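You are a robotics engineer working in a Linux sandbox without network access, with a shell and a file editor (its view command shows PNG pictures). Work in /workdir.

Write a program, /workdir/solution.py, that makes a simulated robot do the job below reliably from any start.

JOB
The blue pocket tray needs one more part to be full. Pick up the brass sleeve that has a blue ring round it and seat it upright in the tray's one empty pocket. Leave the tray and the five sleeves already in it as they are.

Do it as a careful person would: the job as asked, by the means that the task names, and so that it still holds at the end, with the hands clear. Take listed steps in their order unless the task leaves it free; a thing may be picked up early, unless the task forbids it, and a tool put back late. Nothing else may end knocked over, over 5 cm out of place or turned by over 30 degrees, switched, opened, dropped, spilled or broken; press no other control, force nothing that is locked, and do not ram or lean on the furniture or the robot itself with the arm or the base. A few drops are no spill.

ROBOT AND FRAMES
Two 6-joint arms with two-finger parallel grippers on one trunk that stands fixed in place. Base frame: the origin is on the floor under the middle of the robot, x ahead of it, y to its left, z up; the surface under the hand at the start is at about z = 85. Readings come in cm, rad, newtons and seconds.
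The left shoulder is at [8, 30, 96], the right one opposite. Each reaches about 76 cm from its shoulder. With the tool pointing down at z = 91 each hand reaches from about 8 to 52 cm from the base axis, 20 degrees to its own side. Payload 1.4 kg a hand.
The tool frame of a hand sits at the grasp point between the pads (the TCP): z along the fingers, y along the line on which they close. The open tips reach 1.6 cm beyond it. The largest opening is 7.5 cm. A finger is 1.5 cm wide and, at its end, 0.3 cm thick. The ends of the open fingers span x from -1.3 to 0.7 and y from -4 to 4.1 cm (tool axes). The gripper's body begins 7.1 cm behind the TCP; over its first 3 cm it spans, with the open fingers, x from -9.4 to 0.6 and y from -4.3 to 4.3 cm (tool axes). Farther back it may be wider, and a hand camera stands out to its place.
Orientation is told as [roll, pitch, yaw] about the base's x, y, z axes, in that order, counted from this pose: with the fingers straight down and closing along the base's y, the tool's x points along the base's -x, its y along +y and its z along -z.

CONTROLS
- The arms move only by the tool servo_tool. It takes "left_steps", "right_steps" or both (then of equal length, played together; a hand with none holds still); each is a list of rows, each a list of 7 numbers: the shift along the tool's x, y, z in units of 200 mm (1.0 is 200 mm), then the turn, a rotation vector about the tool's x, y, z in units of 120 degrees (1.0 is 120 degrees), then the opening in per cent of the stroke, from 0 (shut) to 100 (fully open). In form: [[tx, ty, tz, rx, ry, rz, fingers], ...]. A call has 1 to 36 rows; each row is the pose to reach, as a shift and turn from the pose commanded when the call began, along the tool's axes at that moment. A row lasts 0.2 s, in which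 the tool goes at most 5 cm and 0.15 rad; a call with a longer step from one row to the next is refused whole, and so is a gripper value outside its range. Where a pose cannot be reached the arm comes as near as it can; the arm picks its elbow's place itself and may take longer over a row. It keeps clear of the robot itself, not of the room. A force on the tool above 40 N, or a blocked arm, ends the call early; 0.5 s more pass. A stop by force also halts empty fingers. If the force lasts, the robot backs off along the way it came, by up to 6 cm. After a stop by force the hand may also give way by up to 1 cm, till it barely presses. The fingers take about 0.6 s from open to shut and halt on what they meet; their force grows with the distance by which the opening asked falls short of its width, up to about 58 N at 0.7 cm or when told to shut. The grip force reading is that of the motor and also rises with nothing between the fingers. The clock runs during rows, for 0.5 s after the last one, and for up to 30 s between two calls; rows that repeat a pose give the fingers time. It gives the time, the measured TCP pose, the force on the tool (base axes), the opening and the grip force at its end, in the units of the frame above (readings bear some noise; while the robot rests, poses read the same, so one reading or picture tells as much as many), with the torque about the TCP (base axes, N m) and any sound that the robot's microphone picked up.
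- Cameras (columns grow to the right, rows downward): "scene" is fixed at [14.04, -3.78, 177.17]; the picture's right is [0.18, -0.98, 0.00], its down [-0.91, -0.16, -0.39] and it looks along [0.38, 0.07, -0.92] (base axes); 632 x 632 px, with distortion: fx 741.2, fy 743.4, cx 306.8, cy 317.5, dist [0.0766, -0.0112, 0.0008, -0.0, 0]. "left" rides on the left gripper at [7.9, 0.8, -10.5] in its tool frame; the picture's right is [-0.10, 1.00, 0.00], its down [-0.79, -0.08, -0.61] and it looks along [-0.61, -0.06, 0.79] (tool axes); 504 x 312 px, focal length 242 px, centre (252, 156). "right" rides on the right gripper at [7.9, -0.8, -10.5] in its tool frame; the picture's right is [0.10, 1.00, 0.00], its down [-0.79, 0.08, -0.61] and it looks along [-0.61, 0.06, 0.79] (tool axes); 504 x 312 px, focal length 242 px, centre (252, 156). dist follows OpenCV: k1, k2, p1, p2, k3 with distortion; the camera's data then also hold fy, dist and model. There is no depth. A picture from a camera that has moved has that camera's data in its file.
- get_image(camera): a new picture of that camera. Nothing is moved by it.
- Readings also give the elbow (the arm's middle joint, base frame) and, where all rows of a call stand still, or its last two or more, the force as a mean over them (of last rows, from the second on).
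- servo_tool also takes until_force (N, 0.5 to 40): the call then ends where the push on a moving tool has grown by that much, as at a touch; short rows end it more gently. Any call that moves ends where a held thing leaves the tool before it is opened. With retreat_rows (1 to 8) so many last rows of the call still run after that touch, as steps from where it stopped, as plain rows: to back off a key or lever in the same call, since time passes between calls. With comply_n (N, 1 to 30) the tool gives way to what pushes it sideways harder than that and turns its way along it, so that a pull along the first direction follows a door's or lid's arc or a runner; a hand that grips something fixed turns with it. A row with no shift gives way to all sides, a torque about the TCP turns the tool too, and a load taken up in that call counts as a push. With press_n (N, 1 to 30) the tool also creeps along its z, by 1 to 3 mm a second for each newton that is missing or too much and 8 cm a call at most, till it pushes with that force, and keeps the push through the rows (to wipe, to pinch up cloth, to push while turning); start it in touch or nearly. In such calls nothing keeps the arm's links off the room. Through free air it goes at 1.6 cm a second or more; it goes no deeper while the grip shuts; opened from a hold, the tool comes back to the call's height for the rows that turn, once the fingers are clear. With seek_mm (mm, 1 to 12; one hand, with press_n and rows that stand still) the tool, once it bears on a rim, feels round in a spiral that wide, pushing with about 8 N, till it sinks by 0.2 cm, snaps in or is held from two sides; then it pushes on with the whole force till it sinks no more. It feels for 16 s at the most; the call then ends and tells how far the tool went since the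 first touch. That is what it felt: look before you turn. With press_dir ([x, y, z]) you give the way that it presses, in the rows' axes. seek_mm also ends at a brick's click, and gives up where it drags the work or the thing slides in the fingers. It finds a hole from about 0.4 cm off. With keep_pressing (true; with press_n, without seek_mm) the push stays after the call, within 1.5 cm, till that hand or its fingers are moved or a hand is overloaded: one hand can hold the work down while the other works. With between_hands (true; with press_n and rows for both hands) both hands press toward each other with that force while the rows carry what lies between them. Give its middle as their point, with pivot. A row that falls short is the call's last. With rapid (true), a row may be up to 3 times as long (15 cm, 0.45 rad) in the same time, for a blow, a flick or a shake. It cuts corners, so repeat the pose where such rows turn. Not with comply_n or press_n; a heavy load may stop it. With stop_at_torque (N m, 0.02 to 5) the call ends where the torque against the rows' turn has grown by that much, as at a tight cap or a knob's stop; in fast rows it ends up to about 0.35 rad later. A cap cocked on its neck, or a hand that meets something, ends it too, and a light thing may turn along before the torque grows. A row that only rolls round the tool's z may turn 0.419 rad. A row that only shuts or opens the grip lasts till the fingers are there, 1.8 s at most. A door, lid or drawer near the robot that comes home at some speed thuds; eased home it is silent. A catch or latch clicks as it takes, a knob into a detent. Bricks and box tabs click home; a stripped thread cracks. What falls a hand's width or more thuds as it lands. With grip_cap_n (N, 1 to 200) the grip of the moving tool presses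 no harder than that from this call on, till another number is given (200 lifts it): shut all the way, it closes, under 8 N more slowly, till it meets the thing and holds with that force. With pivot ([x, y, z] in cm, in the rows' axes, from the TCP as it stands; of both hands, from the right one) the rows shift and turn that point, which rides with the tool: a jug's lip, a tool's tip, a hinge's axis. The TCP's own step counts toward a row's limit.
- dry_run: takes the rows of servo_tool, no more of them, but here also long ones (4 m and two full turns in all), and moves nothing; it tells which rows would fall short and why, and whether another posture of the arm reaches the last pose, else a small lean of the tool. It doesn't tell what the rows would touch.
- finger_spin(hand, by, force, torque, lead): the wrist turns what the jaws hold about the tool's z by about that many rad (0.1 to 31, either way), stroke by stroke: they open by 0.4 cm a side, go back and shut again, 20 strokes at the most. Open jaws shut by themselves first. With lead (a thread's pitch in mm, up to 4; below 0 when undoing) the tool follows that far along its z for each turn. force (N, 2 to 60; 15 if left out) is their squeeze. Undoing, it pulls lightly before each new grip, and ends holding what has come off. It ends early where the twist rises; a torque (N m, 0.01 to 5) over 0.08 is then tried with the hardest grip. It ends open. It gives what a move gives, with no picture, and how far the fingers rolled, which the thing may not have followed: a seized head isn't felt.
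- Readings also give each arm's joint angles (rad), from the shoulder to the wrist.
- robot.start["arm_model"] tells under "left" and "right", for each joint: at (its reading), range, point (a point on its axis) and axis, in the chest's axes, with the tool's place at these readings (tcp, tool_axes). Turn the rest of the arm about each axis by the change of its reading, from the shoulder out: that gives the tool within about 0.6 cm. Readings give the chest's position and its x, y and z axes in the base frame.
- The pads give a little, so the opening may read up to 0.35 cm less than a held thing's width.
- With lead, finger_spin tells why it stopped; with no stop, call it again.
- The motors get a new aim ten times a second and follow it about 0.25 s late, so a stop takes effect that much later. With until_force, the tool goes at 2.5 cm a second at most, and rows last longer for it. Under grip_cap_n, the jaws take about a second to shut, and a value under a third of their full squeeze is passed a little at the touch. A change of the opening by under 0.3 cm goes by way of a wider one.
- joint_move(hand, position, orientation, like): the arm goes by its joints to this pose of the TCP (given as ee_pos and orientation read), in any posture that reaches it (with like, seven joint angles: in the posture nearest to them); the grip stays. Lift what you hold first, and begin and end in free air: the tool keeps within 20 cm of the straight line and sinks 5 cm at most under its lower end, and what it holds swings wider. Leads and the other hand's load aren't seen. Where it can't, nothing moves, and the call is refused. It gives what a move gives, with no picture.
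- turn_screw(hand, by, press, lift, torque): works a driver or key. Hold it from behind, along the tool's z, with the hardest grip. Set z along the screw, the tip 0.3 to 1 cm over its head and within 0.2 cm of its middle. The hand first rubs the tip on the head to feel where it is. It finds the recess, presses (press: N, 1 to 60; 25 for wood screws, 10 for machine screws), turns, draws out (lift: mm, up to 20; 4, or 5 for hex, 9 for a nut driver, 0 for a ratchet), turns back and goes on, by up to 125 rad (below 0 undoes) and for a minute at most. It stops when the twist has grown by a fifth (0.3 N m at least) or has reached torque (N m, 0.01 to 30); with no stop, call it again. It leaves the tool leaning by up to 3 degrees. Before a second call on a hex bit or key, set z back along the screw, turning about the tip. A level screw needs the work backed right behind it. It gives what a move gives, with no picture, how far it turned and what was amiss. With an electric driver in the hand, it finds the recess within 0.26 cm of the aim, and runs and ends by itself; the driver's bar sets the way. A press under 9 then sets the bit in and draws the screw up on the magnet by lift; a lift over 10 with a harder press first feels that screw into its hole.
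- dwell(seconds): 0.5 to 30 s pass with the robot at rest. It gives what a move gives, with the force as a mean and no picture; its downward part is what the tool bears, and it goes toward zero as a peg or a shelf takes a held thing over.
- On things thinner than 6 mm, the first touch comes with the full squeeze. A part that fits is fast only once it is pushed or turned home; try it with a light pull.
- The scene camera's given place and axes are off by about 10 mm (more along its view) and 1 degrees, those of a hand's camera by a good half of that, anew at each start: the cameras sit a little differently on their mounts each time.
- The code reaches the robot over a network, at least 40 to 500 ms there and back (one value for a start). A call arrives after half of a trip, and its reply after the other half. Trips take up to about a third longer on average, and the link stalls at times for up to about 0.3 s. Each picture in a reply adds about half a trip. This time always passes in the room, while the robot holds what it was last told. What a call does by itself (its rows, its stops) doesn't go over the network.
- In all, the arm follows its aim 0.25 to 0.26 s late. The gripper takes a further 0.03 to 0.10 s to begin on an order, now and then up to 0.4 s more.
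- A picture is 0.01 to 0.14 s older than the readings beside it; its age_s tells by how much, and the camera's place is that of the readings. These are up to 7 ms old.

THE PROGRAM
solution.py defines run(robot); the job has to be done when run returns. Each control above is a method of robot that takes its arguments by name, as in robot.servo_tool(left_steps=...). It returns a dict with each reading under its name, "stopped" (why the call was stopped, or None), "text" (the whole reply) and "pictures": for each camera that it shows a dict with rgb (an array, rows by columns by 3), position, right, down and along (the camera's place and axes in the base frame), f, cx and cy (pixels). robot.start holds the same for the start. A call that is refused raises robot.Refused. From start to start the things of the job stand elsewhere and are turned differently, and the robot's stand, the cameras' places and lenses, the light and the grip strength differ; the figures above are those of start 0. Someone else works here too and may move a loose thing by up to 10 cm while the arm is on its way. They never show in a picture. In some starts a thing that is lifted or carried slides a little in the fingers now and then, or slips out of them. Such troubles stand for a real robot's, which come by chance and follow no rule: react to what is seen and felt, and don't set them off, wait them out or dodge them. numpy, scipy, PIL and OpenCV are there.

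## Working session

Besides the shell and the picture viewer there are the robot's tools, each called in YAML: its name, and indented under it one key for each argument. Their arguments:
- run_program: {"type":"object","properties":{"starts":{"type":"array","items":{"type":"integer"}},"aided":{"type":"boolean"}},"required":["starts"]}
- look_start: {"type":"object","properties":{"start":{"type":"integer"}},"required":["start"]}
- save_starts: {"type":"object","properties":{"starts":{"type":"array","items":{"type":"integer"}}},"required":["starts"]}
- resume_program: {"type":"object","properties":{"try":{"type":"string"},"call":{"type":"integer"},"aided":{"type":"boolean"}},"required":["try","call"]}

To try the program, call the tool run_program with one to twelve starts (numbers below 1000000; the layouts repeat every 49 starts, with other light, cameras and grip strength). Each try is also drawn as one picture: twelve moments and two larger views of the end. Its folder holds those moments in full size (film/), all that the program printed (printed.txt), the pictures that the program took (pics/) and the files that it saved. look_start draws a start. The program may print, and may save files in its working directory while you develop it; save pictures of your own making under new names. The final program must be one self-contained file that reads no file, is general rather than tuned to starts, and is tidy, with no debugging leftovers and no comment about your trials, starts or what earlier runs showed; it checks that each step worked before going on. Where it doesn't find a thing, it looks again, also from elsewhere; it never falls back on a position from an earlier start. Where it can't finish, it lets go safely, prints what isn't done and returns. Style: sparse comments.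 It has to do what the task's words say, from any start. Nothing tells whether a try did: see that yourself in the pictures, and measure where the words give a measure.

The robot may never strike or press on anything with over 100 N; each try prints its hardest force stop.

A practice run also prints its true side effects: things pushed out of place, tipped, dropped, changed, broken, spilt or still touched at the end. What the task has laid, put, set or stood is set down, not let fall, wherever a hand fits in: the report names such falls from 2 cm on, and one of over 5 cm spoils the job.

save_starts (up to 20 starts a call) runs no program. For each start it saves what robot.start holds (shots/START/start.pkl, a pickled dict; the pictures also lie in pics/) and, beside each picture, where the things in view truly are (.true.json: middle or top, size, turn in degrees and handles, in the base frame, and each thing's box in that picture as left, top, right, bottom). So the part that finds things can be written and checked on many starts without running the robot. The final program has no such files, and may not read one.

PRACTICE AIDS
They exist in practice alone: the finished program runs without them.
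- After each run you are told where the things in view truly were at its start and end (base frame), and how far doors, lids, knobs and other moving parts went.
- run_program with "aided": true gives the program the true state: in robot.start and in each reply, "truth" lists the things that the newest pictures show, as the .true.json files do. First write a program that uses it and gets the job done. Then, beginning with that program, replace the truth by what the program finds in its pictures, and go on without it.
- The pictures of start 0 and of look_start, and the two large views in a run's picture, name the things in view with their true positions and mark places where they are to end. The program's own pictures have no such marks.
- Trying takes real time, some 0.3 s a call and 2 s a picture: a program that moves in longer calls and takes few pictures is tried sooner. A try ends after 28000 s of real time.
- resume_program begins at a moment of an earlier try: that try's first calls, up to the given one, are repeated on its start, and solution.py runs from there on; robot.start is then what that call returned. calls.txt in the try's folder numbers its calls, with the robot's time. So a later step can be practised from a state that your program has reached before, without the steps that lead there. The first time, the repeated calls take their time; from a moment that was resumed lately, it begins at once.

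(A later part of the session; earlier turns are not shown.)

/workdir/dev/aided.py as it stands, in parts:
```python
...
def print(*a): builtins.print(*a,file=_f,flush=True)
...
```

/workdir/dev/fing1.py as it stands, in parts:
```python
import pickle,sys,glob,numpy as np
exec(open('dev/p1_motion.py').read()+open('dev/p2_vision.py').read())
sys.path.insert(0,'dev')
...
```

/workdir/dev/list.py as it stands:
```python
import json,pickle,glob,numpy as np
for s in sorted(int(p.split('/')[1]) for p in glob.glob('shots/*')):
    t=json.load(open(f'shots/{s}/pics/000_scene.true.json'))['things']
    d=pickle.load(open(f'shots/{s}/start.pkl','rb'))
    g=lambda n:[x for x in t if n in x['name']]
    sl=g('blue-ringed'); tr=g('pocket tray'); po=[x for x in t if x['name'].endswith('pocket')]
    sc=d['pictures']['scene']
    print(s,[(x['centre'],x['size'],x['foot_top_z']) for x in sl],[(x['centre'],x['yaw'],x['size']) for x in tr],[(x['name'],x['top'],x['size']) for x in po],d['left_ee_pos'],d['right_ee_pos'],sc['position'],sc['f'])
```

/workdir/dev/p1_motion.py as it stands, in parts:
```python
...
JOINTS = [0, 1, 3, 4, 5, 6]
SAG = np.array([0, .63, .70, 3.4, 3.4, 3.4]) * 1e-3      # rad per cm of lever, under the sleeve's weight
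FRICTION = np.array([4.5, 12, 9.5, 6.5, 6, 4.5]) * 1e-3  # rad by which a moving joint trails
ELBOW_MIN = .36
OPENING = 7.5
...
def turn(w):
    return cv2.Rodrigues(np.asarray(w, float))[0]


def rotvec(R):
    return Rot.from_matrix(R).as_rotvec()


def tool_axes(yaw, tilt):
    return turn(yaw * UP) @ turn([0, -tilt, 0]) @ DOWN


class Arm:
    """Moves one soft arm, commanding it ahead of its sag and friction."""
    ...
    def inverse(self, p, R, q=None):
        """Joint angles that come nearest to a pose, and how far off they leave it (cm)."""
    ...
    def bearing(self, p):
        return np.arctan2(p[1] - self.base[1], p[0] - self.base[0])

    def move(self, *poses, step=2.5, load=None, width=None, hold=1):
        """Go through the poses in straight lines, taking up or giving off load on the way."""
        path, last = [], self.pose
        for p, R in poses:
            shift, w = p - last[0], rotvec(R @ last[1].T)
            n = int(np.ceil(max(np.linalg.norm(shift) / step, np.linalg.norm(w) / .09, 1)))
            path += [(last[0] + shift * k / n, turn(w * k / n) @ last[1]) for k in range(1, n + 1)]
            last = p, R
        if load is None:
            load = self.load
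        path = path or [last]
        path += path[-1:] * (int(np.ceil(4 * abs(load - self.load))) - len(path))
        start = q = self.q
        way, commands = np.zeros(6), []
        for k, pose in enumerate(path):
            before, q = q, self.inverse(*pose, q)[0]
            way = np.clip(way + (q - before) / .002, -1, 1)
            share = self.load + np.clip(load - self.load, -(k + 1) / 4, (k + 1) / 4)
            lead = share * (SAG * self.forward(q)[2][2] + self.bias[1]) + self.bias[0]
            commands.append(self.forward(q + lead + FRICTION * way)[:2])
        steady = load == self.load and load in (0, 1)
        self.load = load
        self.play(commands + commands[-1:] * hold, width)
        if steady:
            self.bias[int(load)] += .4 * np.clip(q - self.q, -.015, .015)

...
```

```bash
cd /workdir; for s in 6 11 13 5; do echo == $s; grep -v "^fix\|^over\|^hover\|^pre\|^near" runs/008_start$s/trace.txt | cut -c1-190 | awk '/^at|^shut|^lift|^carried|^down|TROUBLE|^trouble|^tilt|^back/{print prev; print} {prev=($1=="err")?$0:""}' | grep -v '^$' | head -24; done; python3 dev/list.py | head -52
```

```text
== 6
tilt 51
   err [ 0.   -0.14 -0.11]
at right 16.2 [67.53 -3.06 89.91] w 7.51 [([67.8, -2.8, 88.2], 0, [1.1, 0.1, 1.4])] bias [[2, -4, 12, -6, 2, 0], [0, 0, 0, 0, 0, 0]]
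shut right 18.8 [67.67 -2.61 89.75] w 5.33 [([68.0, -3.0, 88.2], 1, [1.1, -0.5, 1.1])] bias [[2, -4, 12, -6, 2, 0], [0, 0, 0, 0, 0, 0]]
TROUBLE stopped in row 6 (right hand): the arm was blocked; the commanded pose is now the measured one
trouble left 2.8 [ 32.96  31.52 101.13] w 7.51 [([65.7, -4.0, 88.3], 2, [-22.3, -35.7, 27.0])] bias [[0, 2, 0, 0, -1, -2], [0, 0, 0, 0, 0, 0]]
trouble right 22.3 [65.91 -3.24 89.98] w 5.33 [([65.7, -4.0, 88.3], 2, [1.6, -0.6, 0.8])] bias [[2, -4, 12, -6, 2, 0], [0, 0, 0, 0, 0, 0]]
trouble left 24.5 [ 33.    31.45 100.58] w 7.51 [([65.7, -4.0, 88.2], 0, [-23.1, -35.6, 26.1])] bias [[-1, -4, 0, -1, -3, -4], [0, 0, 0, 0, 0, 0]]
tilt 46
   err [0.77 0.47 1.13]
at right 44.6 [66.42 -3.55 91.05] w 7.51 [([65.7, -4.0, 88.2], 0, [2.7, -0.1, 1.2])] bias [[3, 17, -4, 24, 3, -2], [0, 0, 0, 0, 0, 0]]
shut right 47.2 [66.4  -3.47 91.04] w 5.33 [([65.8, -4.3, 88.2], 0, [2.7, -0.5, 1.2])] bias [[3, 17, -4, 24, 3, -2], [0, 0, 0, 0, 0, 0]]
   err [-0.45 -0.06 -0.28]
lift right 50.0 [65.95 -3.53 93.76] w 5.33 [([65.4, -4.5, 90.4], 0, [3.1, -0.7, 1.5])] bias [[3, 17, -4, 24, 3, -2], [0, 0, 0, 0, 0, 0]]
   err [-0.06 -0.04 -0.98]
carried right 53.2 [54.64  2.6  93.06] w 5.33 [([54.3, 1.5, 89.9], 1, [3.0, -0.7, 1.4])] bias [[3, 17, -4, 24, 3, -2], [-1, -3, -6, 6, -4, 3]]
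   err [0.42 0.08 0.38]
down right 55.9 [55.12  2.72 91.22] w 5.33 [([54.8, 1.8, 88.2], 1, [2.8, -0.6, 1.3])] bias [[3, 17, -4, 24, 3, -2], [-1, -3, -7, 12, -5, 7]]
back right 64.9 [52.48  1.12 99.02] w 7.51 [([55.1, 2.0, 88.2], 0, [7.2, -0.5, 8.5])] bias [[2, 20, -10, 30, 0, 2], [-1, -3, -7, 12, -5, 7]]
tilt 35
   err [-0.02  0.14  0.02]
at left 81.0 [55.08  2.14 89.72] w 7.51 [([55.1, 2.0, 88.2], 0, [0.8, -0.1, 1.3])] bias [[1, -6, 7, -6, -3, -5], [0, 0, 0, 0, 0, 0]]
shut left 83.6 [55.13  2.09 89.74] w 5.37 [([55.1, 2.0, 88.2], 0, [0.9, -0.1, 1.3])] bias [[1, -6, 7, -6, -3, -5], [0, 0, 0, 0, 0, 0]]
   err [-0.16  0.27  0.29]
== 11
tilt 36
   err [-0.03 -0.13  0.2 ]
at right 15.8 [60.77 -3.53 89.92] w 7.49 [([60.8, -3.4, 88.2], 0, [0.9, 0.1, 1.4])] bias [[0, 0, 9, -9, 1, -1], [0, 0, 0, 0, 0, 0]]
shut right 18.5 [61.01 -3.79 89.87] w 5.43 [([60.7, -3.3, 88.2], 1, [1.0, 0.6, 1.3])] bias [[0, 0, 9, -9, 1, -1], [0, 0, 0, 0, 0, 0]]
   err [-1.27 -0.78 -1.63]
lift right 21.3 [59.74 -4.57 91.24] w 5.43 [([60.6, -3.3, 94.0], 4, [-2.6, 0.7, -1.6])] bias [[0, 0, 9, -9, 1, -1], [0, 0, 0, 0, 0, 0]]
   err [-0.93 -0.22 -0.35]
carried right 24.0 [58.41  1.41 92.52] w 5.43 [([56.7, 1.4, 89.9], 1, [2.8, 0.9, 1.2])] bias [[0, 0, 9, -9, 1, -1], [-2, 6, -6, 6, 0, -1]]
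   err [-0.03 -0.34  0.82]
down right 27.1 [59.31  1.29 90.49] w 5.43 [([57.6, 1.5, 88.2], 1, [2.5, 1.1, 1.0])] bias [[0, 0, 9, -9, 1, -1], [-1, 12, -12, 11, -1, 1]]
back right 36.4 [56.05 -0.57 97.43] w 7.49 [([57.6, 1.5, 88.2], 0, [3.3, 1.2, 8.9])] bias [[1, -6, 15, -15, 2, -1], [-1, 12, -12, 11, -1, 1]]
TROUBLE stopped in row 14 (right hand): the arm was blocked; the commanded pose is now the measured one
trouble left 2.8 [ 32.94  31.55 101.04] w 7.49 [([57.6, 1.5, 88.2], 0, [-15.6, -30.0, 23.0])] bias [[0, 1, -1, 0, -1, 1], [0, 0, 0, 0, 0, 0]]
trouble right 41.4 [ 32.08 -31.48  98.86] w 7.49 [([57.6, 1.5, 88.2], 0, [-17.8, 33.1, 20.9])] bias [[1, -6, 15, -15, 2, -1], [-1, 12, -12, 11, -1, 1]]
trouble left 43.7 [ 32.96  31.5  100.64] w 7.49 [([57.6, 1.5, 88.2], 0, [-15.9, -30.1, 22.4])] bias [[0, -3, -1, -1, -3, -1], [0, 0, 0, 0, 0, 0]]
tilt 35
   err [ 0.07  0.06 -0.03]
at left 60.5 [57.67  1.56 89.67] w 7.49 [([57.6, 1.5, 88.2], 0, [0.9, -0.1, 1.2])] bias [[0, -5, -5, 0, -4, 0], [0, 0, 0, 0, 0, 0]]
shut left 63.3 [57.65  1.36 89.71] w 5.4 [([57.7, 1.7, 88.2], 0, [1.0, 0.3, 1.2])] bias [[0, -5, -5, 0, -4, 0], [0, 0, 0, 0, 0, 0]]
   err [-0.3   0.07 -0.46]
lift left 66.1 [57.35  1.43 92.25] w 5.36 [([57.3, 1.9, 90.5], 1, [1.2, 0.4, 1.3])] bias [[0, -5, -5, 0, -4, 0], [0, 0, 0, 0, 0, 0]]
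back left 94.7 [57.53 20.99 99.3 ] w 6.23 [([60.2, 21.1, 88.8], 0, [3.9, 0.3, 10.1])] bias [[0, -5, -5, 1, -4, 1], [2, -5, 8, -21, 3, 1]]
== 13
tilt 50
   err [0.02 0.12 0.18]
at left 11.7 [65.8   0.83 90.18] w 7.5 [([66.0, 0.6, 88.2], 0, [1.3, -0.1, 1.5])] bias [[1, 7, -10, 9, 0, 1], [0, 0, 0, 0, 0, 0]]
shut left 13.3 [65.74  0.66 90.2 ] w 5.4 [([66.1, 0.8, 88.2], 0, [1.4, 0.3, 1.5])] bias [[1, 7, -10, 9, 0, 1], [0, 0, 0, 0, 0, 0]]
   err [-0.63  0.24 -1.39]
lift left 15.2 [65.11  0.9  91.81] w 5.4 [([65.3, 1.2, 89.5], 2, [1.7, 0.4, 1.6])] bias [[1, 7, -10, 9, 0, 1], [0, 0, 0, 0, 0, 0]]
   err [-0.51  0.07 -0.94]
carried left 17.3 [53.33  2.15 92.26] w 5.4 [([53.6, 2.5, 90.0], 3, [1.6, 0.4, 1.6])] bias [[1, 7, -10, 9, 0, 1], [-2, -6, 6, -6, -3, 0]]
   err [-0.22  0.17  0.25]
down left 18.9 [53.62  2.25 90.25] w 5.4 [([53.9, 2.3, 88.2], 1, [1.4, 0.2, 1.5])] bias [[1, 7, -10, 9, 0, 1], [-1, -3, 11, -12, 0, 1]]
back left 26.0 [50.32  3.98 98.13] w 7.5 [([53.9, 2.3, 88.2], 0, [4.9, 0.4, 9.5])] bias [[1, 4, -7, 6, 0, 1], [-1, -3, 11, -12, 0, 1]]
tilt 35
   err [ 0.   -0.02  0.15]
at left 32.7 [53.9   2.28 89.85] w 7.5 [([53.9, 2.3, 88.2], 0, [1.0, 0.0, 1.3])] bias [[-1, 0, -1, -2, -1, 0], [-1, -3, 11, -12, 0, 1]]
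shut left 34.4 [53.89  2.25 89.85] w 5.39 [([54.0, 2.5, 88.2], 0, [1.0, 0.3, 1.3])] bias [[-1, 0, -1, -2, -1, 0], [-1, -3, 11, -12, 0, 1]]
   err [-0.26  0.16 -0.56]
lift left 36.3 [53.63  2.41 92.29] w 5.39 [([53.7, 2.7, 90.4], 1, [1.1, 0.3, 1.5])] bias [[-1, 0, -1, -2, -1, 0], [-1, -3, 11, -12, 0, 1]]
back left 57.5 [52.25 30.35 99.35] w 6.19 [([55.3, 30.3, 88.8], 0, [3.7, -0.1, 10.4])] bias [[-1, 3, -6, 3, -1, 0], [1, -2, 4, -18, 0, -1]]
== 5
tilt 42
   err [0.07 0.01 0.5 ]
at right 11.7 [ 66.97 -11.69  90.34] w 7.5 [([66.9, -11.7, 88.2], 0, [1.5, 0.0, 1.5])] bias [[0, 4, -2, 3, 2, -1], [0, 0, 0, 0, 0, 0]]
shut right 13.4 [ 67.05 -11.81  90.22] w 5.36 [([66.8, -11.4, 88.2], 1, [1.5, 0.5, 1.4])] bias [[0, 4, -2, 3, 2, -1], [0, 0, 0, 0, 0, 0]]
   err [-0.54 -0.02  1.36]
lift right 15.3 [ 66.51 -11.83  94.58] w 5.33 [([66.9, -11.4, 92.9], 3, [0.8, 0.3, 1.6])] bias [[0, 4, -2, 3, 2, -1], [0, 0, 0, 0, 0, 0]]
   err [-1.56 -0.6  -2.27]
carried right 18.2 [49.51 -3.17 90.95] w 5.33 [([49.5, -2.5, 88.9], 4, [1.0, 0.6, 1.8])] bias [[0, 4, -2, 3, 2, -1], [-2, -4, -6, -6, -1, -1]]
   err [-0.24 -0.26  0.25]
down right 19.9 [50.83 -2.83 90.27] w 5.33 [([50.8, -2.0, 88.3], 2, [1.0, 0.7, 1.8])] bias [[0, 4, -2, 3, 2, -1], [-1, -2, -2, -12, 3, -1]]
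back right 26.4 [47.96 -4.72 98.36] w 7.5 [([50.8, -2.1, 88.2], 0, [3.8, 0.5, 10.2])] bias [[1, 3, -4, 5, 2, 0], [-1, -2, -2, -12, 3, -1]]
tilt 35
   err [0.05 0.01 0.04]
at left 37.9 [50.85 -2.09 89.74] w 7.5 [([50.8, -2.1, 88.2], 0, [0.9, -0.0, 1.2])] bias [[0, 1, -2, 3, 0, -1], [0, 0, 0, 0, 0, 0]]
shut left 39.8 [50.88 -1.99 89.76] w 5.38 [([50.7, -2.2, 88.2], 0, [0.9, -0.3, 1.3])] bias [[0, 1, -2, 3, 0, -1], [0, 0, 0, 0, 0, 0]]
   err [-0.36  0.3  -0.53]
lift left 41.7 [50.52 -1.69 92.23] w 5.38 [([50.3, -1.8, 90.4], 2, [1.1, -0.2, 1.5])] bias [[0, 1, -2, 3, 0, -1], [0, 0, 0, 0, 0, 0]]
back left 60.6 [49.28 14.92 99.22] w 6.18 [([52.0, 15.0, 88.8], 0, [3.8, 0.0, 10.1])] bias [[0, -1, -2, 2, 0, -2], [-1, -5, 4, -25, 2, 0]]
0 [([60.3, -18.5, 88.2], [5.3, 5.3, 6.4], [85.0, 91.3])] [([48.9, 15.0, 85.8], -90.0, [23.0, 16.0, 1.6])] [('front middle pocket', [45.0, 15.0, 85.6], [5.9, 5.9])] [30.7, 30.19, 88.47] [39.38, -30.26, 88.44] [ 14.04  -3.78 177.17] 741.2
1 [([58.0, 3.7, 88.2], [5.3, 5.3, 6.4], [85.0, 91.3])] [([59.0, 22.9, 85.8], -90.0, [23.0, 16.0, 1.6])] [('front middle pocket', [55.1, 22.9, 85.6], [5.9, 5.9])] [39.79, 30.31, 88.6] [39.71, -29.96, 88.51] [ 25.7    3.02 178.15] 741.8
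2 [([75.3, -0.8, 88.2], [5.3, 5.3, 6.4], [85.0, 91.3])] [([64.0, 27.9, 85.8], -90.0, [23.0, 16.0, 1.6])] [('front middle pocket', [60.1, 27.9, 85.6], [5.9, 5.9])] [39.59, 30.28, 88.78] [39.82, -30.06, 88.53] [ 47.73   5.62 184.09] 852.9
3 [([64.9, 2.4, 88.2], [5.3, 5.3, 6.4], [85.0, 91.3])] [([59.0, 20.1, 85.8], -90.0, [23.0, 16.0, 1.6])] [('front middle pocket', [55.1, 20.1, 85.6], [5.9, 5.9])] [39.71, 30.27, 88.57] [39.81, -29.76, 88.43] [ 19.63   4.18 175.57] 749.6
4 [([57.9, -19.8, 88.2], [5.3, 5.3, 6.4], [85.0, 91.3])] [([59.0, 15.4, 85.8], -90.0, [23.0, 16.0, 1.6])] [('front middle pocket', [55.1, 15.4, 85.6], [5.9, 5.9])] [39.81, 30.19, 88.83] [39.63, -29.97, 88.63] [ 27.55   5.47 178.44] 789.6
5 [([66.9, -11.7, 88.2], [5.3, 5.3, 6.4], [85.0, 91.3])] [([55.8, 15.0, 85.8], -90.0, [23.0, 16.0, 1.6])] [('front middle pocket', [51.9, 15.0, 85.6], [5.9, 5.9])] [39.71, 30.05, 88.56] [39.33, -30.02, 88.43] [ 57.93 -11.49 180.2 ] 756.2
6 [([67.8, -2.8, 88.2], [5.3, 5.3, 6.4], [85.0, 91.3])] [([59.0, 21.9, 85.8], -90.0, [23.0, 16.0, 1.6])] [('front middle pocket', [55.1, 21.9, 85.6], [5.9, 5.9])] [39.71, 29.74, 88.55] [39.8, -30.23, 88.44] [ 77.66 -13.91 175.9 ] 822.4
7 [([66.9, -0.5, 88.2], [5.3, 5.3, 6.4], [85.0, 91.3])] [([64.0, 24.5, 85.8], -90.0, [23.0, 16.0, 1.6])] [('front middle pocket', [60.1, 24.5, 85.6], [5.9, 5.9])] [39.84, 30.26, 88.63] [39.85, -30.09, 88.46] [ 27.35  -3.53 178.52] 760.5
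8 [([53.1, -13.3, 88.2], [5.3, 5.3, 6.4], [85.0, 91.3])] [([59.0, 19.6, 85.8], -90.0, [23.0, 16.0, 1.6])] [('front middle pocket', [55.1, 19.6, 85.6], [5.9, 5.9])] [39.8, 30.11, 88.5] [39.79, -29.94, 88.28] [ 27.23  -6.6  178.38] 839.5
9 [([46.9, 4.8, 88.2], [5.3, 5.3, 6.4], [85.0, 91.3])] [([54.0, 29.9, 85.8], -90.0, [23.0, 16.0, 1.6])] [('front middle pocket', [50.1, 29.9, 85.6], [5.9, 5.9])] [39.94, 29.99, 88.56] [39.76, -29.9, 88.42] [ 50.77  -0.43 218.17] 852.9
10 [([61.1, -2.3, 88.2], [5.3, 5.3, 6.4], [85.0, 91.3])] [([55.4, 20.0, 85.8], -90.0, [23.0, 16.0, 1.6])] [('front middle pocket', [51.5, 20.0, 85.6], [5.9, 5.9])] [39.67, 29.88, 88.55] [39.49, -29.99, 88.41] [ 25.6   -4.03 177.99] 776.5
11 [([60.8, -3.4, 88.2], [5.3, 5.3, 6.4], [85.0, 91.3])] [([64.0, 21.2, 85.8], -90.0, [23.0, 16.0, 1.6])] [('front middle pocket', [60.1, 21.2, 85.6], [5.9, 5.9])] [39.79, 30.04, 88.61] [39.39, -30.01, 88.48] [ 29.96  10.56 178.54] 739.1
12 [([56.3, 4.7, 88.2], [5.3, 5.3, 6.4], [85.0, 91.3])] [([59.0, 28.8, 85.8], -90.0, [23.0, 16.0, 1.6])] [('front middle pocket', [55.1, 28.8, 85.6], [5.9, 5.9])] [39.68, 30.12, 88.42] [39.66, -30.11, 88.41] [ 28.18   6.87 180.95] 680.5
13 [([66.0, 0.6, 88.2], [5.3, 5.3, 6.4], [85.0, 91.3])] [([59.0, 30.3, 85.8], -90.0, [23.0, 16.0, 1.6])] [('front middle pocket', [55.1, 30.3, 85.6], [5.9, 5.9])] [39.77, 29.71, 88.55] [39.74, -29.73, 88.42] [ 33.3  -13.65 179.74] 602.7
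14 [([52.7, 7.2, 88.2], [5.3, 5.3, 6.4], [85.0, 91.3])] [([59.0, 29.3, 85.8], -90.0, [23.0, 16.0, 1.6])] [('front middle pocket', [55.1, 29.3, 85.6], [5.9, 5.9])] [39.87, 30.05, 88.71] [39.8, -30.0, 88.58] [ 51.04 -21.12 180.05] 852.9
15 [([48.1, -13.8, 88.2], [5.3, 5.3, 6.4], [85.0, 91.3])] [([45.4, 15.0, 85.8], -90.0, [23.0, 16.0, 1.6])] [('front middle pocket', [41.5, 15.0, 85.6], [5.9, 5.9])] [30.81, 30.26, 88.6] [39.86, -29.94, 88.44] [ 10.35   7.59 176.58] 822.9
16 [([71.8, -11.4, 88.2], [5.3, 5.3, 6.4], [85.0, 91.3])] [([60.4, 15.0, 85.8], -90.0, [23.0, 16.0, 1.6])] [('front middle pocket', [56.5, 15.0, 85.6], [5.9, 5.9])] [39.63, 30.19, 88.49] [39.66, -30.29, 88.45] [ 14.46   6.88 211.19] 852.9
17 [([61.2, -11.3, 88.2], [5.3, 5.3, 6.4], [85.0, 91.3])] [([59.0, 14.7, 85.8], -90.0, [23.0, 16.0, 1.6])] [('front middle pocket', [55.1, 14.7, 85.6], [5.9, 5.9])] [39.39, 30.04, 89.21] [39.69, -30.21, 88.43] [ 21.06   9.15 176.07] 801.1
18 [([65.9, -3.1, 88.2], [5.3, 5.3, 6.4], [85.0, 91.3])] [([59.0, 22.2, 85.8], -90.0, [23.0, 16.0, 1.6])] [('front middle pocket', [55.1, 22.2, 85.6], [5.9, 5.9])] [39.78, 30.1, 88.56] [39.75, -30.03, 88.46] [ 18.64  -4.04 175.18] 741.6
19 [([66.8, 2.0, 88.2], [5.3, 5.3, 6.4], [85.0, 91.3])] [([64.0, 19.8, 85.8], -90.0, [23.0, 16.0, 1.6])] [('front middle pocket', [60.1, 19.8, 85.6], [5.9, 5.9])] [39.84, 29.98, 88.56] [39.64, -30.3, 88.44] [ 16.61  -2.78 211.93] 852.9
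20 [([58.7, 3.2, 88.2], [5.3, 5.3, 6.4], [85.0, 91.3])] [([59.0, 31.0, 85.8], -90.0, [23.0, 16.0, 1.6])] [('front middle pocket', [55.1, 31.0, 85.6], [5.9, 5.9])] [39.71, 29.91, 88.51] [39.7, -29.84, 88.45] [ 73.13  -1.77 179.08] 852.9
21 [([61.2, -1.5, 88.2], [5.3, 5.3, 6.4], [85.0, 91.3])] [([59.0, 27.0, 85.8], -90.0, [23.0, 16.0, 1.6])] [('front middle pocket', [55.1, 27.0, 85.6], [5.9, 5.9])] [39.97, 29.78, 88.5] [39.7, -29.74, 88.41] [ 74.09  11.17 176.22] 791.2
22 [([51.9, -3.1, 88.2], [5.3, 5.3, 6.4], [85.0, 91.3])] [([59.0, 24.2, 85.8], -90.0, [23.0, 16.0, 1.6])] [('front middle pocket', [55.1, 24.2, 85.6], [5.9, 5.9])] [39.71, 30.27, 88.52] [39.88, -30.05, 88.44] [ 17.19  -2.12 176.14] 754.1
23 [([69.9, -5.3, 88.2], [5.3, 5.3, 6.4], [85.0, 91.3])] [([59.0, 21.6, 85.8], -90.0, [23.0, 16.0, 1.6])] [('front middle pocket', [55.1, 21.6, 85.6], [5.9, 5.9])] [39.74, 30.1, 88.46] [39.71, -29.95, 88.42] [ 22.1   -4.65 176.46] 753.1
24 [([52.3, -15.5, 88.2], [5.3, 5.3, 6.4], [85.0, 91.3])] [([56.0, 15.0, 85.8], -90.0, [23.0, 16.0, 1.6])] [('front middle pocket', [52.1, 15.0, 85.6], [5.9, 5.9])] [39.77, 29.98, 88.59] [39.38, -30.03, 88.5] [ 15.43  15.15 174.11] 824.1
25 [([59.0, -15.1, 88.2], [5.3, 5.3, 6.4], [85.0, 91.3])] [([59.0, 18.8, 85.8], -90.0, [23.0, 16.0, 1.6])] [('front middle pocket', [55.1, 18.8, 85.6], [5.9, 5.9])] [39.78, 30.0, 88.46] [39.78, -30.06, 88.43] [ 25.6   5.4 177.9] 789.6
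26 [([76.1, 6.6, 88.2], [5.3, 5.3, 6.4], [85.0, 91.3])] [([59.0, 34.0, 85.8], -90.0, [23.0, 16.0, 1.6])] [('front middle pocket', [55.1, 34.0, 85.6], [5.9, 5.9])] [39.71, 30.27, 88.58] [39.7, -30.25, 88.44] [ 52.6  -20.66 183.06] 838.2
27 [([60.1, -6.7, 88.2], [5.3, 5.3, 6.4], [85.0, 91.3])] [([64.0, 16.8, 85.8], -90.0, [23.0, 16.0, 1.6])] [('front middle pocket', [60.1, 16.8, 85.6], [5.9, 5.9])] [39.66, 29.94, 88.51] [39.79, -29.96, 88.44] [ 21.88  -5.91 212.94] 852.9
28 [([52.3, 7.7, 88.2], [5.3, 5.3, 6.4], [85.0, 91.3])] [([54.0, 25.6, 85.8], -90.0, [23.0, 16.0, 1.6])] [('front middle pocket', [50.1, 25.6, 85.6], [5.9, 5.9])] [39.54, 30.08, 88.63] [39.78, -30.11, 88.43] [ 26.87  -9.76 178.9 ] 773.4
29 [([56.2, 11.1, 88.2], [5.3, 5.3, 6.4], [85.0, 91.3])] [([59.0, 34.0, 85.8], -90.0, [23.0, 16.0, 1.6])] [('front middle pocket', [55.1, 34.0, 85.6], [5.9, 5.9])] [39.82, 29.97, 88.54] [39.7, -29.96, 88.46] [ 59.76 -24.28 179.01] 852.9
30 [([64.6, 1.5, 88.2], [5.3, 5.3, 6.4], [85.0, 91.3])] [([59.0, 30.0, 85.8], -90.0, [23.0, 16.0, 1.6])] [('front middle pocket', [55.1, 30.0, 85.6], [5.9, 5.9])] [39.77, 30.14, 88.49] [39.66, -29.87, 88.44] [ 60.88 -20.52 178.93] 852.9
31 [([55.9, -7.4, 88.2], [5.3, 5.3, 6.4], [85.0, 91.3])] [([54.0, 27.8, 85.8], -90.0, [23.0, 16.0, 1.6])] [('front middle pocket', [50.1, 27.8, 85.6], [5.9, 5.9])] [39.71, 30.29, 88.56] [39.79, -30.26, 88.46] [ 32.45  -1.45 181.8 ] 741.9
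32 [([58.0, -7.5, 88.2], [5.3, 5.3, 6.4], [85.0, 91.3])] [([54.0, 25.0, 85.8], -90.0, [23.0, 16.0, 1.6])] [('front middle pocket', [50.1, 25.0, 85.6], [5.9, 5.9])] [39.43, 30.12, 88.69] [39.79, -30.3, 88.47] [ 48.88 -20.66 177.71] 852.9
33 [([51.8, 4.4, 88.2], [5.3, 5.3, 6.4], [85.0, 91.3])] [([59.0, 30.3, 85.8], -90.0, [23.0, 16.0, 1.6])] [('front middle pocket', [55.1, 30.3, 85.6], [5.9, 5.9])] [39.88, 29.93, 88.47] [39.87, -30.23, 88.39] [ 34.8  -19.71 180.95] 603.6
34 [([70.6, -15.4, 88.2], [5.3, 5.3, 6.4], [85.0, 91.3])] [([59.0, 18.8, 85.8], -90.0, [23.0, 16.0, 1.6])] [('front middle pocket', [55.1, 18.8, 85.6], [5.9, 5.9])] [39.78, 29.98, 88.5] [39.38, -30.0, 88.43] [  9.18  10.17 208.65] 852.9
35 [([76.1, 1.8, 88.2], [5.3, 5.3, 6.4], [85.0, 91.3])] [([64.0, 26.9, 85.8], -90.0, [23.0, 16.0, 1.6])] [('front middle pocket', [60.1, 26.9, 85.6], [5.9, 5.9])] [39.79, 29.93, 88.56] [39.94, -30.15, 88.45] [ 51.2   14.57 183.12] 752.1
36 [([44.6, 3.1, 88.2], [5.3, 5.3, 6.4], [85.0, 91.3])] [([54.0, 20.0, 85.8], -90.0, [23.0, 16.0, 1.6])] [('front middle pocket', [50.1, 20.0, 85.6], [5.9, 5.9])] [39.71, 29.73, 88.64] [39.46, -29.75, 88.48] [ 18.06  -2.09 177.73] 783.0
37 [([49.5, 6.5, 88.2], [5.3, 5.3, 6.4], [85.0, 91.3])] [([59.0, 27.2, 85.8], -90.0, [23.0, 16.0, 1.6])] [('front middle pocket', [55.1, 27.2, 85.6], [5.9, 5.9])] [39.38, 30.01, 89.09] [39.9, -30.06, 88.41] [ 31.74  10.07 181.88] 613.3
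38 [([70.0, -14.0, 88.2], [5.3, 5.3, 6.4], [85.0, 91.3])] [([64.0, 11.6, 85.8], -90.0, [23.0, 16.0, 1.6])] [('front middle pocket', [60.1, 11.6, 85.6], [5.9, 5.9])] [39.55, 29.76, 88.81] [39.73, -29.98, 88.44] [ 26.25  -4.28 177.89] 767.9
39 [([49.7, 3.0, 88.2], [5.3, 5.3, 6.4], [85.0, 91.3])] [([54.0, 22.6, 85.8], -90.0, [23.0, 16.0, 1.6])] [('front middle pocket', [50.1, 22.6, 85.6], [5.9, 5.9])] [39.78, 29.99, 88.5] [39.63, -30.07, 88.41] [ 24.77   4.33 178.75] 741.2
40 [([77.0, -9.0, 88.2], [5.3, 5.3, 6.4], [85.0, 91.3])] [([59.0, 16.4, 85.8], -90.0, [23.0, 16.0, 1.6])] [('front middle pocket', [55.1, 16.4, 85.6], [5.9, 5.9])] [39.7, 29.93, 88.49] [39.71, -30.06, 88.24] [ 44.93  22.26 179.82] 825.9
41 [([58.4, 5.4, 88.2], [5.3, 5.3, 6.4], [85.0, 91.3])] [([59.0, 29.9, 85.8], -90.0, [23.0, 16.0, 1.6])] [('front middle pocket', [55.1, 29.9, 85.6], [5.9, 5.9])] [39.66, 29.71, 88.54] [39.82, -29.79, 88.41] [ 35.29  11.9  181.65] 650.5
42 [([50.6, 11.6, 88.2], [5.3, 5.3, 6.4], [85.0, 91.3])] [([59.0, 33.7, 85.8], -90.0, [23.0, 16.0, 1.6])] [('front middle pocket', [55.1, 33.7, 85.6], [5.9, 5.9])] [39.84, 30.25, 88.51] [39.74, -30.3, 88.35] [ 51.5    4.18 185.29] 852.9
43 [([67.5, -5.9, 88.2], [5.3, 5.3, 6.4], [85.0, 91.3])] [([64.0, 24.0, 85.8], -90.0, [23.0, 16.0, 1.6])] [('front middle pocket', [60.1, 24.0, 85.6], [5.9, 5.9])] [39.37, 29.99, 89.25] [39.67, -30.14, 88.47] [ 55.43 -17.04 181.06] 852.9
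44 [([64.4, -10.9, 88.2], [5.3, 5.3, 6.4], [85.0, 91.3])] [([57.4, 15.0, 85.8], -90.0, [23.0, 16.0, 1.6])] [('front middle pocket', [53.5, 15.0, 85.6], [5.9, 5.9])] [39.73, 30.06, 88.58] [39.7, -30.33, 88.43] [ 38.99   6.06 180.65] 745.9
45 [([63.3, -20.4, 88.2], [5.3, 5.3, 6.4], [85.0, 91.3])] [([59.0, 15.2, 85.8], -90.0, [23.0, 16.0, 1.6])] [('front middle pocket', [55.1, 15.2, 85.6], [5.9, 5.9])] [39.77, 29.81, 88.5] [39.77, -30.32, 88.43] [ 31.12   1.82 179.41] 769.6
46 [([71.9, -11.2, 88.2], [5.3, 5.3, 6.4], [85.0, 91.3])] [([60.3, 20.0, 85.8], -90.0, [23.0, 16.0, 1.6])] [('front middle pocket', [56.4, 20.0, 85.6], [5.9, 5.9])] [39.76, 30.3, 88.54] [39.67, -30.16, 88.46] [ 24.54  -6.41 177.52] 778.7
47 [([59.0, 3.3, 88.2], [5.3, 5.3, 6.4], [85.0, 91.3])] [([59.0, 33.8, 85.8], -90.0, [23.0, 16.0, 1.6])] [('front middle pocket', [55.1, 33.8, 85.6], [5.9, 5.9])] [39.41, 30.26, 88.95] [39.8, -30.03, 88.53] [ 59.76  21.26 181.88] 772.3
48 [([46.7, -3.1, 88.2], [5.3, 5.3, 6.4], [85.0, 91.3])] [([54.0, 27.6, 85.8], -90.0, [23.0, 16.0, 1.6])] [('front middle pocket', [50.1, 27.6, 85.6], [5.9, 5.9])] [39.75, 29.82, 88.56] [39.74, -30.27, 88.45] [ 64.43 -15.45 176.96] 780.9
49 [([60.3, -18.5, 88.2], [5.3, 5.3, 6.4], [85.0, 91.3])] [([48.9, 15.0, 85.8], -90.0, [23.0, 16.0, 1.6])] [('front middle pocket', [45.0, 15.0, 85.6], [5.9, 5.9])] [30.77, 30.21, 88.53] [39.39, -30.01, 88.45] [ 24.2   10.53 179.48] 627.0
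50 [([58.0, 3.7, 88.2], [5.3, 5.3, 6.4], [85.0, 91.3])] [([59.0, 22.9, 85.8], -90.0, [23.0, 16.0, 1.6])] [('front middle pocket', [55.1, 22.9, 85.6], [5.9, 5.9])] [39.77, 30.12, 88.48] [39.65, -30.32, 88.45] [ 69.22  20.33 174.55] 852.9
51 [([75.3, -0.8, 88.2], [5.3, 5.3, 6.4], [85.0, 91.3])] [([64.0, 27.9, 85.8], -90.0, [23.0, 16.0, 1.6])] [('front middle pocket', [60.1, 27.9, 85.6], [5.9, 5.9])] [39.47, 30.09, 88.73] [39.77, -30.1, 88.43] [ 66.51  -1.1  184.4 ] 821.8
```

```bash
cd /workdir; sed -n 9,18p runs/008_start11/calls.txt; cat > solution.py <<'E'
def run(robot):
    r=robot.start
    print(r['t'],r['right_ee_pos'],r['right_joint angles'],r['right_contact_force'],'arm_model' in r)
    for k in range(14):
        r=robot.dwell(seconds=.5+.07*(k%3))
        print(r['t'],r['right_ee_pos'],r['right_joint angles'],r['right_contact_force'])
E
```

```text
9 15.8 s servo_tool
10 16.3 s get_image
11 18.5 s servo_tool
12 18.9 s get_image
13 21.3 s servo_tool
14 21.8 s get_image
15 24.0 s servo_tool
16 24.5 s get_image
17 27.1 s servo_tool
18 27.6 s get_image
```

resume_program:
  try: "008_start11"
  call: 13
  aided: true

```text
start 11: the program ran to its end; ended at 43 s after 14 calls; force stops 0; side effects: short sleeve is still touched; picture: runs/011_start11/film.png
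truly, at the start (base frame, cm): blue-ringed brass sleeve middle [60.8, -3.4, 88.2], turned 103.0 degrees; front middle pocket top [60.1, 21.2, 85.6], turned -90.0 degrees; turned brass sleeve middle [60.1, 28.7, 88.9], turned -90.0 degrees; pocket tray middle [64.0, 21.2, 85.8], turned -90.0 degrees; turned brass sleeve middle [60.1, 13.7, 88.9], turned -90.0 degrees; turned brass sleeve middle [67.9, 28.7, 88.9], turned -74.0 degrees; turned brass sleeve middle [67.9, 21.2, 88.9], turned -90.0 degrees; turned brass sleeve middle [67.9, 13.7, 88.9], turned -27.0 degrees
truly, at the end (base frame, cm): blue-ringed brass sleeve middle [58.6, -4.3, 90.0], turned 103.0 degrees; front middle pocket top [60.1, 21.2, 85.6], turned -90.0 degrees; turned brass sleeve middle [60.1, 13.7, 88.9], turned -90.0 degrees; turned brass sleeve middle [67.9, 13.7, 88.9], turned -27.0 degrees; parts scale tare button middle [77.9, 4.7, 86.9], slid to -0.0 (shut 0.0, open 0.2); pocket tray middle [64.0, 21.2, 85.8], turned -90.0 degrees; turned brass sleeve middle [67.9, 21.2, 88.9], turned -90.0 degrees; turned brass sleeve middle [60.1, 28.7, 88.9], turned -90.0 degrees; cleaning cloth middle [86.0, -17.0, 85.3], its own corners [[79.3, -11.1, 85.1], [79.2, -11.7, 85.3], [79.6, -11.6, 85.4], [79.9, -11.2, 85.6]], 27% lying open; parts scale middle [86.5, 10.2, 85.9], turned -90.0 degrees; turned brass sleeve middle [67.9, 28.7, 88.9], turned -74.0 degrees; ram back button middle [102.0, -7.0, 92.2], slid to -0.0 (shut 0.0, open 0.4); slide out button middle [102.0, 0.6, 92.2], slid to -0.0 (shut 0.0, open 0.4)
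truly, parts that move: parts scale tare button slides from 0 (shut) to 2 (open) mm: -0 at the start, -0 to -0 on the way, -0 at the end; ram back button slides from 0 (shut) to 4 (open) mm: -0 at the start, -0 to -0 on the way, -0 at the end; slide out button slides from 0 (shut) to 4 (open) mm: -0 at the start, -0 to -0 on the way, -0 at the end; slide back button slides from 0 (shut) to 4 (open) mm: -0 at the start, -0 to -0 on the way, -0 at the end
21.3 [59.74, -4.58, 91.27] [0.449, 1.168, 0.0, 0.34, 1.072, 1.592, -0.005] [8.4, 3.8, -4.9] True
22.8 [60.3, -4.34, 92.75] [0.449, 1.134, 0.0, 0.363, 1.037, 1.592, -0.005] [6.9, 3.4, -4.4]
24.3 [60.24, -4.35, 92.49] [0.449, 1.133, 0.0, 0.372, 1.033, 1.592, -0.005] [7.1, 2.9, -4.5]
25.8 [60.23, -4.35, 92.49] [0.449, 1.133, 0.0, 0.372, 1.033, 1.592, -0.005] [5.8, 2.5, -3.7]
27.3 [60.23, -4.35, 92.48] [0.449, 1.133, 0.0, 0.372, 1.033, 1.592, -0.005] [6.3, 2.4, -4.3]
28.8 [60.23, -4.35, 92.48] [0.449, 1.133, 0.0, 0.374, 1.033, 1.592, -0.005] [6.0, 2.3, -3.8]
30.4 [60.22, -4.35, 92.48] [0.449, 1.133, 0.0, 0.374, 1.033, 1.592, -0.005] [4.9, 3.1, -4.3]
31.8 [60.22, -4.36, 92.48] [0.449, 1.133, 0.0, 0.374, 1.033, 1.592, -0.005] [6.4, 2.6, -4.9]
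33.4 [60.22, -4.36, 92.47] [0.449, 1.133, 0.0, 0.374, 1.033, 1.592, -0.005] [5.5, 1.8, -4.7]
35.0 [60.21, -4.36, 92.47] [0.449, 1.133, 0.0, 0.374, 1.031, 1.592, -0.005] [5.3, 2.6, -3.4]
36.5 [60.21, -4.36, 92.47] [0.449, 1.133, 0.0, 0.375, 1.031, 1.592, -0.005] [5.6, 3.1, -4.8]
38.0 [60.21, -4.36, 92.47] [0.449, 1.131, 0.0, 0.375, 1.031, 1.592, -0.005] [4.7, 2.5, -4.2]
39.6 [60.2, -4.36, 92.47] [0.449, 1.131, 0.0, 0.375, 1.031, 1.592, -0.005] [5.5, 3.2, -3.7]
41.1 [60.2, -4.36, 92.47] [0.449, 1.131, 0.0, 0.375, 1.031, 1.592, -0.005] [5.2, 2.2, -4.6]
42.6 [60.2, -4.36, 92.47] [0.449, 1.131, 0.0, 0.377, 1.031, 1.592, -0.005] [5.8, 2.7, -4.7]
```

```bash
cd /workdir; python3 - <<'E'
s=open('dev/p1_motion.py').read()
old=s[s.index("    def move(self"):s.index("        if load is None:")]
new='''    def move(self, *poses, step=2., load=None, width=None, hold=1):
        """Go through the poses in eased straight lines, taking up or giving off load on the way."""
        path, last, q = [], self.pose, self.q
        for p, R in poses:
            shift, w = p - last[0], rotvec(R @ last[1].T)
            before, q = q, self.inverse(p, R, q)[0]
            rate = .03 + .05 * np.clip(min(q[2], before[2]) - ELBOW_MIN, 0, 1)
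            n = int(max(np.linalg.norm(shift) / step, np.linalg.norm(w) / .07, np.abs(q - before).max() / rate)) + 2
            path += [(last[0] + shift * s, turn(w * s) @ last[1]) for s in np.sin(np.arange(1, n + 1) / n * np.pi / 2) ** 2]
            last = p, R
'''
s=s.replace(old,new).replace("ELBOW_MIN = .36","ELBOW_MIN = .58").replace("3.4, 3.4, 3.4","5.2, 3.4, 3.4")
s=s.replace("        path = path or [last]\n","").replace("np.ceil(4 * abs(load","np.ceil(6 * abs(load").replace("-(k + 1) / 4, (k + 1) / 4","-(k + 1) / 6, (k + 1) / 6")
open('dev/p1_motion.py','w').write(s)
E
cat > dev/exp3.py <<'E'

def run(robot):
    np.set_printoptions(precision=2,suppress=True)
    a=Arm(robot,'right'); p,R=a.pose
    a.move((np.r_[p[:2],101],R))
    g=np.array([68,-8,101.]); R=tool_axes(a.bearing(g),np.radians(80))
    a.move((g,R))
    for z in (97,95.5,94.5,94,93.5,93,92.5,92,91.5,91,90.5):
        g[2]=z; a.move((g,R)); a.bias*=0; p,Rm=a.pose
        print(z,(p-g),np.degrees(np.arccos(-Rm[2,2])).round(1),'cam z',(p+Rm@[7.9,0,-10.5])[2].round(2),a.reading['right_contact_force'],a.reading['right_ft_torque'])
        if (p+Rm@[7.9,0,-10.5])[2]-(g+R@[7.9,0,-10.5])[2]>1.2: break
    robot.get_image(camera='scene')
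    a.move((g+[0,0,8],R))
E
cat dev/p1_motion.py dev/exp3.py > solution.py
```

```text
(no output)
```

run_program:
  starts: [4]
  aided: true

```text
start 4: the program ran to its end; ended at 31 s after 15 calls; force stops 0; side effects: none; picture: runs/012_start4/film.png
truly, at the start (base frame, cm): blue-ringed brass sleeve middle [57.9, -19.8, 88.2], turned 118.0 degrees; front middle pocket top [55.1, 15.4, 85.6], turned -90.0 degrees; turned brass sleeve middle [55.1, 22.9, 88.9], turned -90.0 degrees; turned brass sleeve middle [62.9, 22.9, 88.9], turned -74.0 degrees; pocket tray middle [59.0, 15.4, 85.8], turned -90.0 degrees; turned brass sleeve middle [55.1, 7.9, 88.9], turned -90.0 degrees; turned brass sleeve middle [62.9, 15.4, 88.9], turned -90.0 degrees; turned brass sleeve middle [62.9, 7.9, 88.9], turned -27.0 degrees; cleaning cloth middle [81.0, -22.0, 85.3], its own corners [[74.3, -16.1, 85.1], [74.2, -16.7, 85.3], [74.6, -16.6, 85.4], [74.9, -16.2, 85.6]], 27% lying open; offcut tin middle [76.0, -53.5, 88.0], turned -90.0 degrees; brass offcut middle [76.0, -53.5, 85.7], turned -90.0 degrees; parts scale tare button middle [72.9, -1.1, 86.9], slid to -0.0 (shut 0.0, open 0.2)
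truly, at the end (base frame, cm): front middle pocket top [55.1, 15.4, 85.6], turned -90.0 degrees; parts scale tare button middle [72.9, -1.1, 86.9], slid to -0.0 (shut 0.0, open 0.2); turned brass sleeve middle [55.1, 22.9, 88.9], turned -90.0 degrees; turned brass sleeve middle [62.9, 7.9, 88.9], turned -27.0 degrees; turned brass sleeve middle [55.1, 7.9, 88.9], turned -90.0 degrees; parts scale middle [81.5, 4.4, 85.9], turned -90.0 degrees; turned brass sleeve middle [62.9, 22.9, 88.9], turned -74.0 degrees; pocket tray middle [59.0, 15.4, 85.8], turned -90.0 degrees; cleaning cloth middle [81.0, -22.0, 85.3], its own corners [[74.3, -16.1, 85.1], [74.2, -16.7, 85.3], [74.6, -16.6, 85.4], [74.9, -16.2, 85.6]], 27% lying open; turned brass sleeve middle [62.9, 15.4, 88.9], turned -90.0 degrees; slide out button middle [97.0, -4.4, 92.2], slid to -0.0 (shut 0.0, open 0.4); slide back button middle [97.0, 3.2, 92.2], slid to -0.0 (shut 0.0, open 0.4); clamp button middle [102.5, -4.4, 95.8], slid to -0.0 (shut 0.0, open 0.4); clamp release button middle [102.5, -12.0, 95.8], slid to -0.0 (shut 0.0, open 0.4); feeder emergency stop middle [98.3, -26.8, 95.9], slid to 0.0 (shut 0.0, open 0.8); cycle start button middle [102.5, 3.2, 95.8], slid to -0.0 (shut 0.0, open 0.4)
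truly, parts that move: parts scale tare button slides from 0 (shut) to 2 (open) mm: -0 at the start, -0 to -0 on the way, -0 at the end; slide out button slides from 0 (shut) to 4 (open) mm: -0 at the start, -0 to -0 on the way, -0 at the end; slide back button slides from 0 (shut) to 4 (open) mm: -0 at the start, -0 to -0 on the way, -0 at the end; clamp button slides from 0 (shut) to 4 (open) mm: -0 at the start, -0 to -0 on the way, -0 at the end; clamp release button slides from 0 (shut) to 4 (open) mm: -0 at the start, -0 to -0 on the way, -0 at the end; feeder emergency stop slides from 0 (shut) to 8 (open) mm: 0 at the start, 0 to 0 on the way, 0 at the end; cycle start button slides from 0 (shut) to 4 (open) mm: -0 at the start, -0 to -0 on the way, -0 at the end
97 [ 0.07 -0.25  0.01] 79.9 cam z 91.07 [0.7, 0.7, 1.6] [0.0, 0.1, 0.02]
95.5 [-0.12  0.18 -0.09] 79.8 cam z 89.49 [4.6, 0.3, 1.6] [-0.05, 0.18, 0.03]
94.5 [ 0.09 -0.07 -0.03] 79.7 cam z 88.58 [0.4, -0.9, 2.1] [-0.04, 0.08, 0.06]
94 [-0.06  0.11 -0.04] 79.5 cam z 88.11 [-0.4, -0.4, 2.3] [0.02, 0.08, -0.01]
93.5 [ 0.05 -0.15 -0.03] 80.0 cam z 87.52 [0.6, -0.5, 2.0] [-0.02, 0.06, -0.02]
93 [-0.07  0.09 -0.1 ] 79.8 cam z 86.98 [-3.8, -1.1, 2.1] [0.01, -0.02, -0.09]
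92.5 [ 0.01 -0.14 -0.07] 79.8 cam z 86.51 [-0.1, -0.2, 2.0] [-0.04, 0.05, 0.06]
92 [-0.17  0.08 -0.01] 80.0 cam z 86.04 [0.6, -0.5, 2.3] [-0.05, 0.06, -0.02]
91.5 [ 0.13 -0.16  0.54] 80.4 cam z 86.0 [-3.8, -1.1, 0.9] [0.0, 0.09, -0.05]
91 [0.07 0.11 1.13] 80.9 cam z 85.99 [-3.6, -1.9, 5.3] [-0.27, 0.68, 0.05]
90.5 [0.29 0.01 1.86] 82.1 cam z 85.98 [-2.7, -1.8, 5.1] [-0.28, 0.77, 0.02]
```

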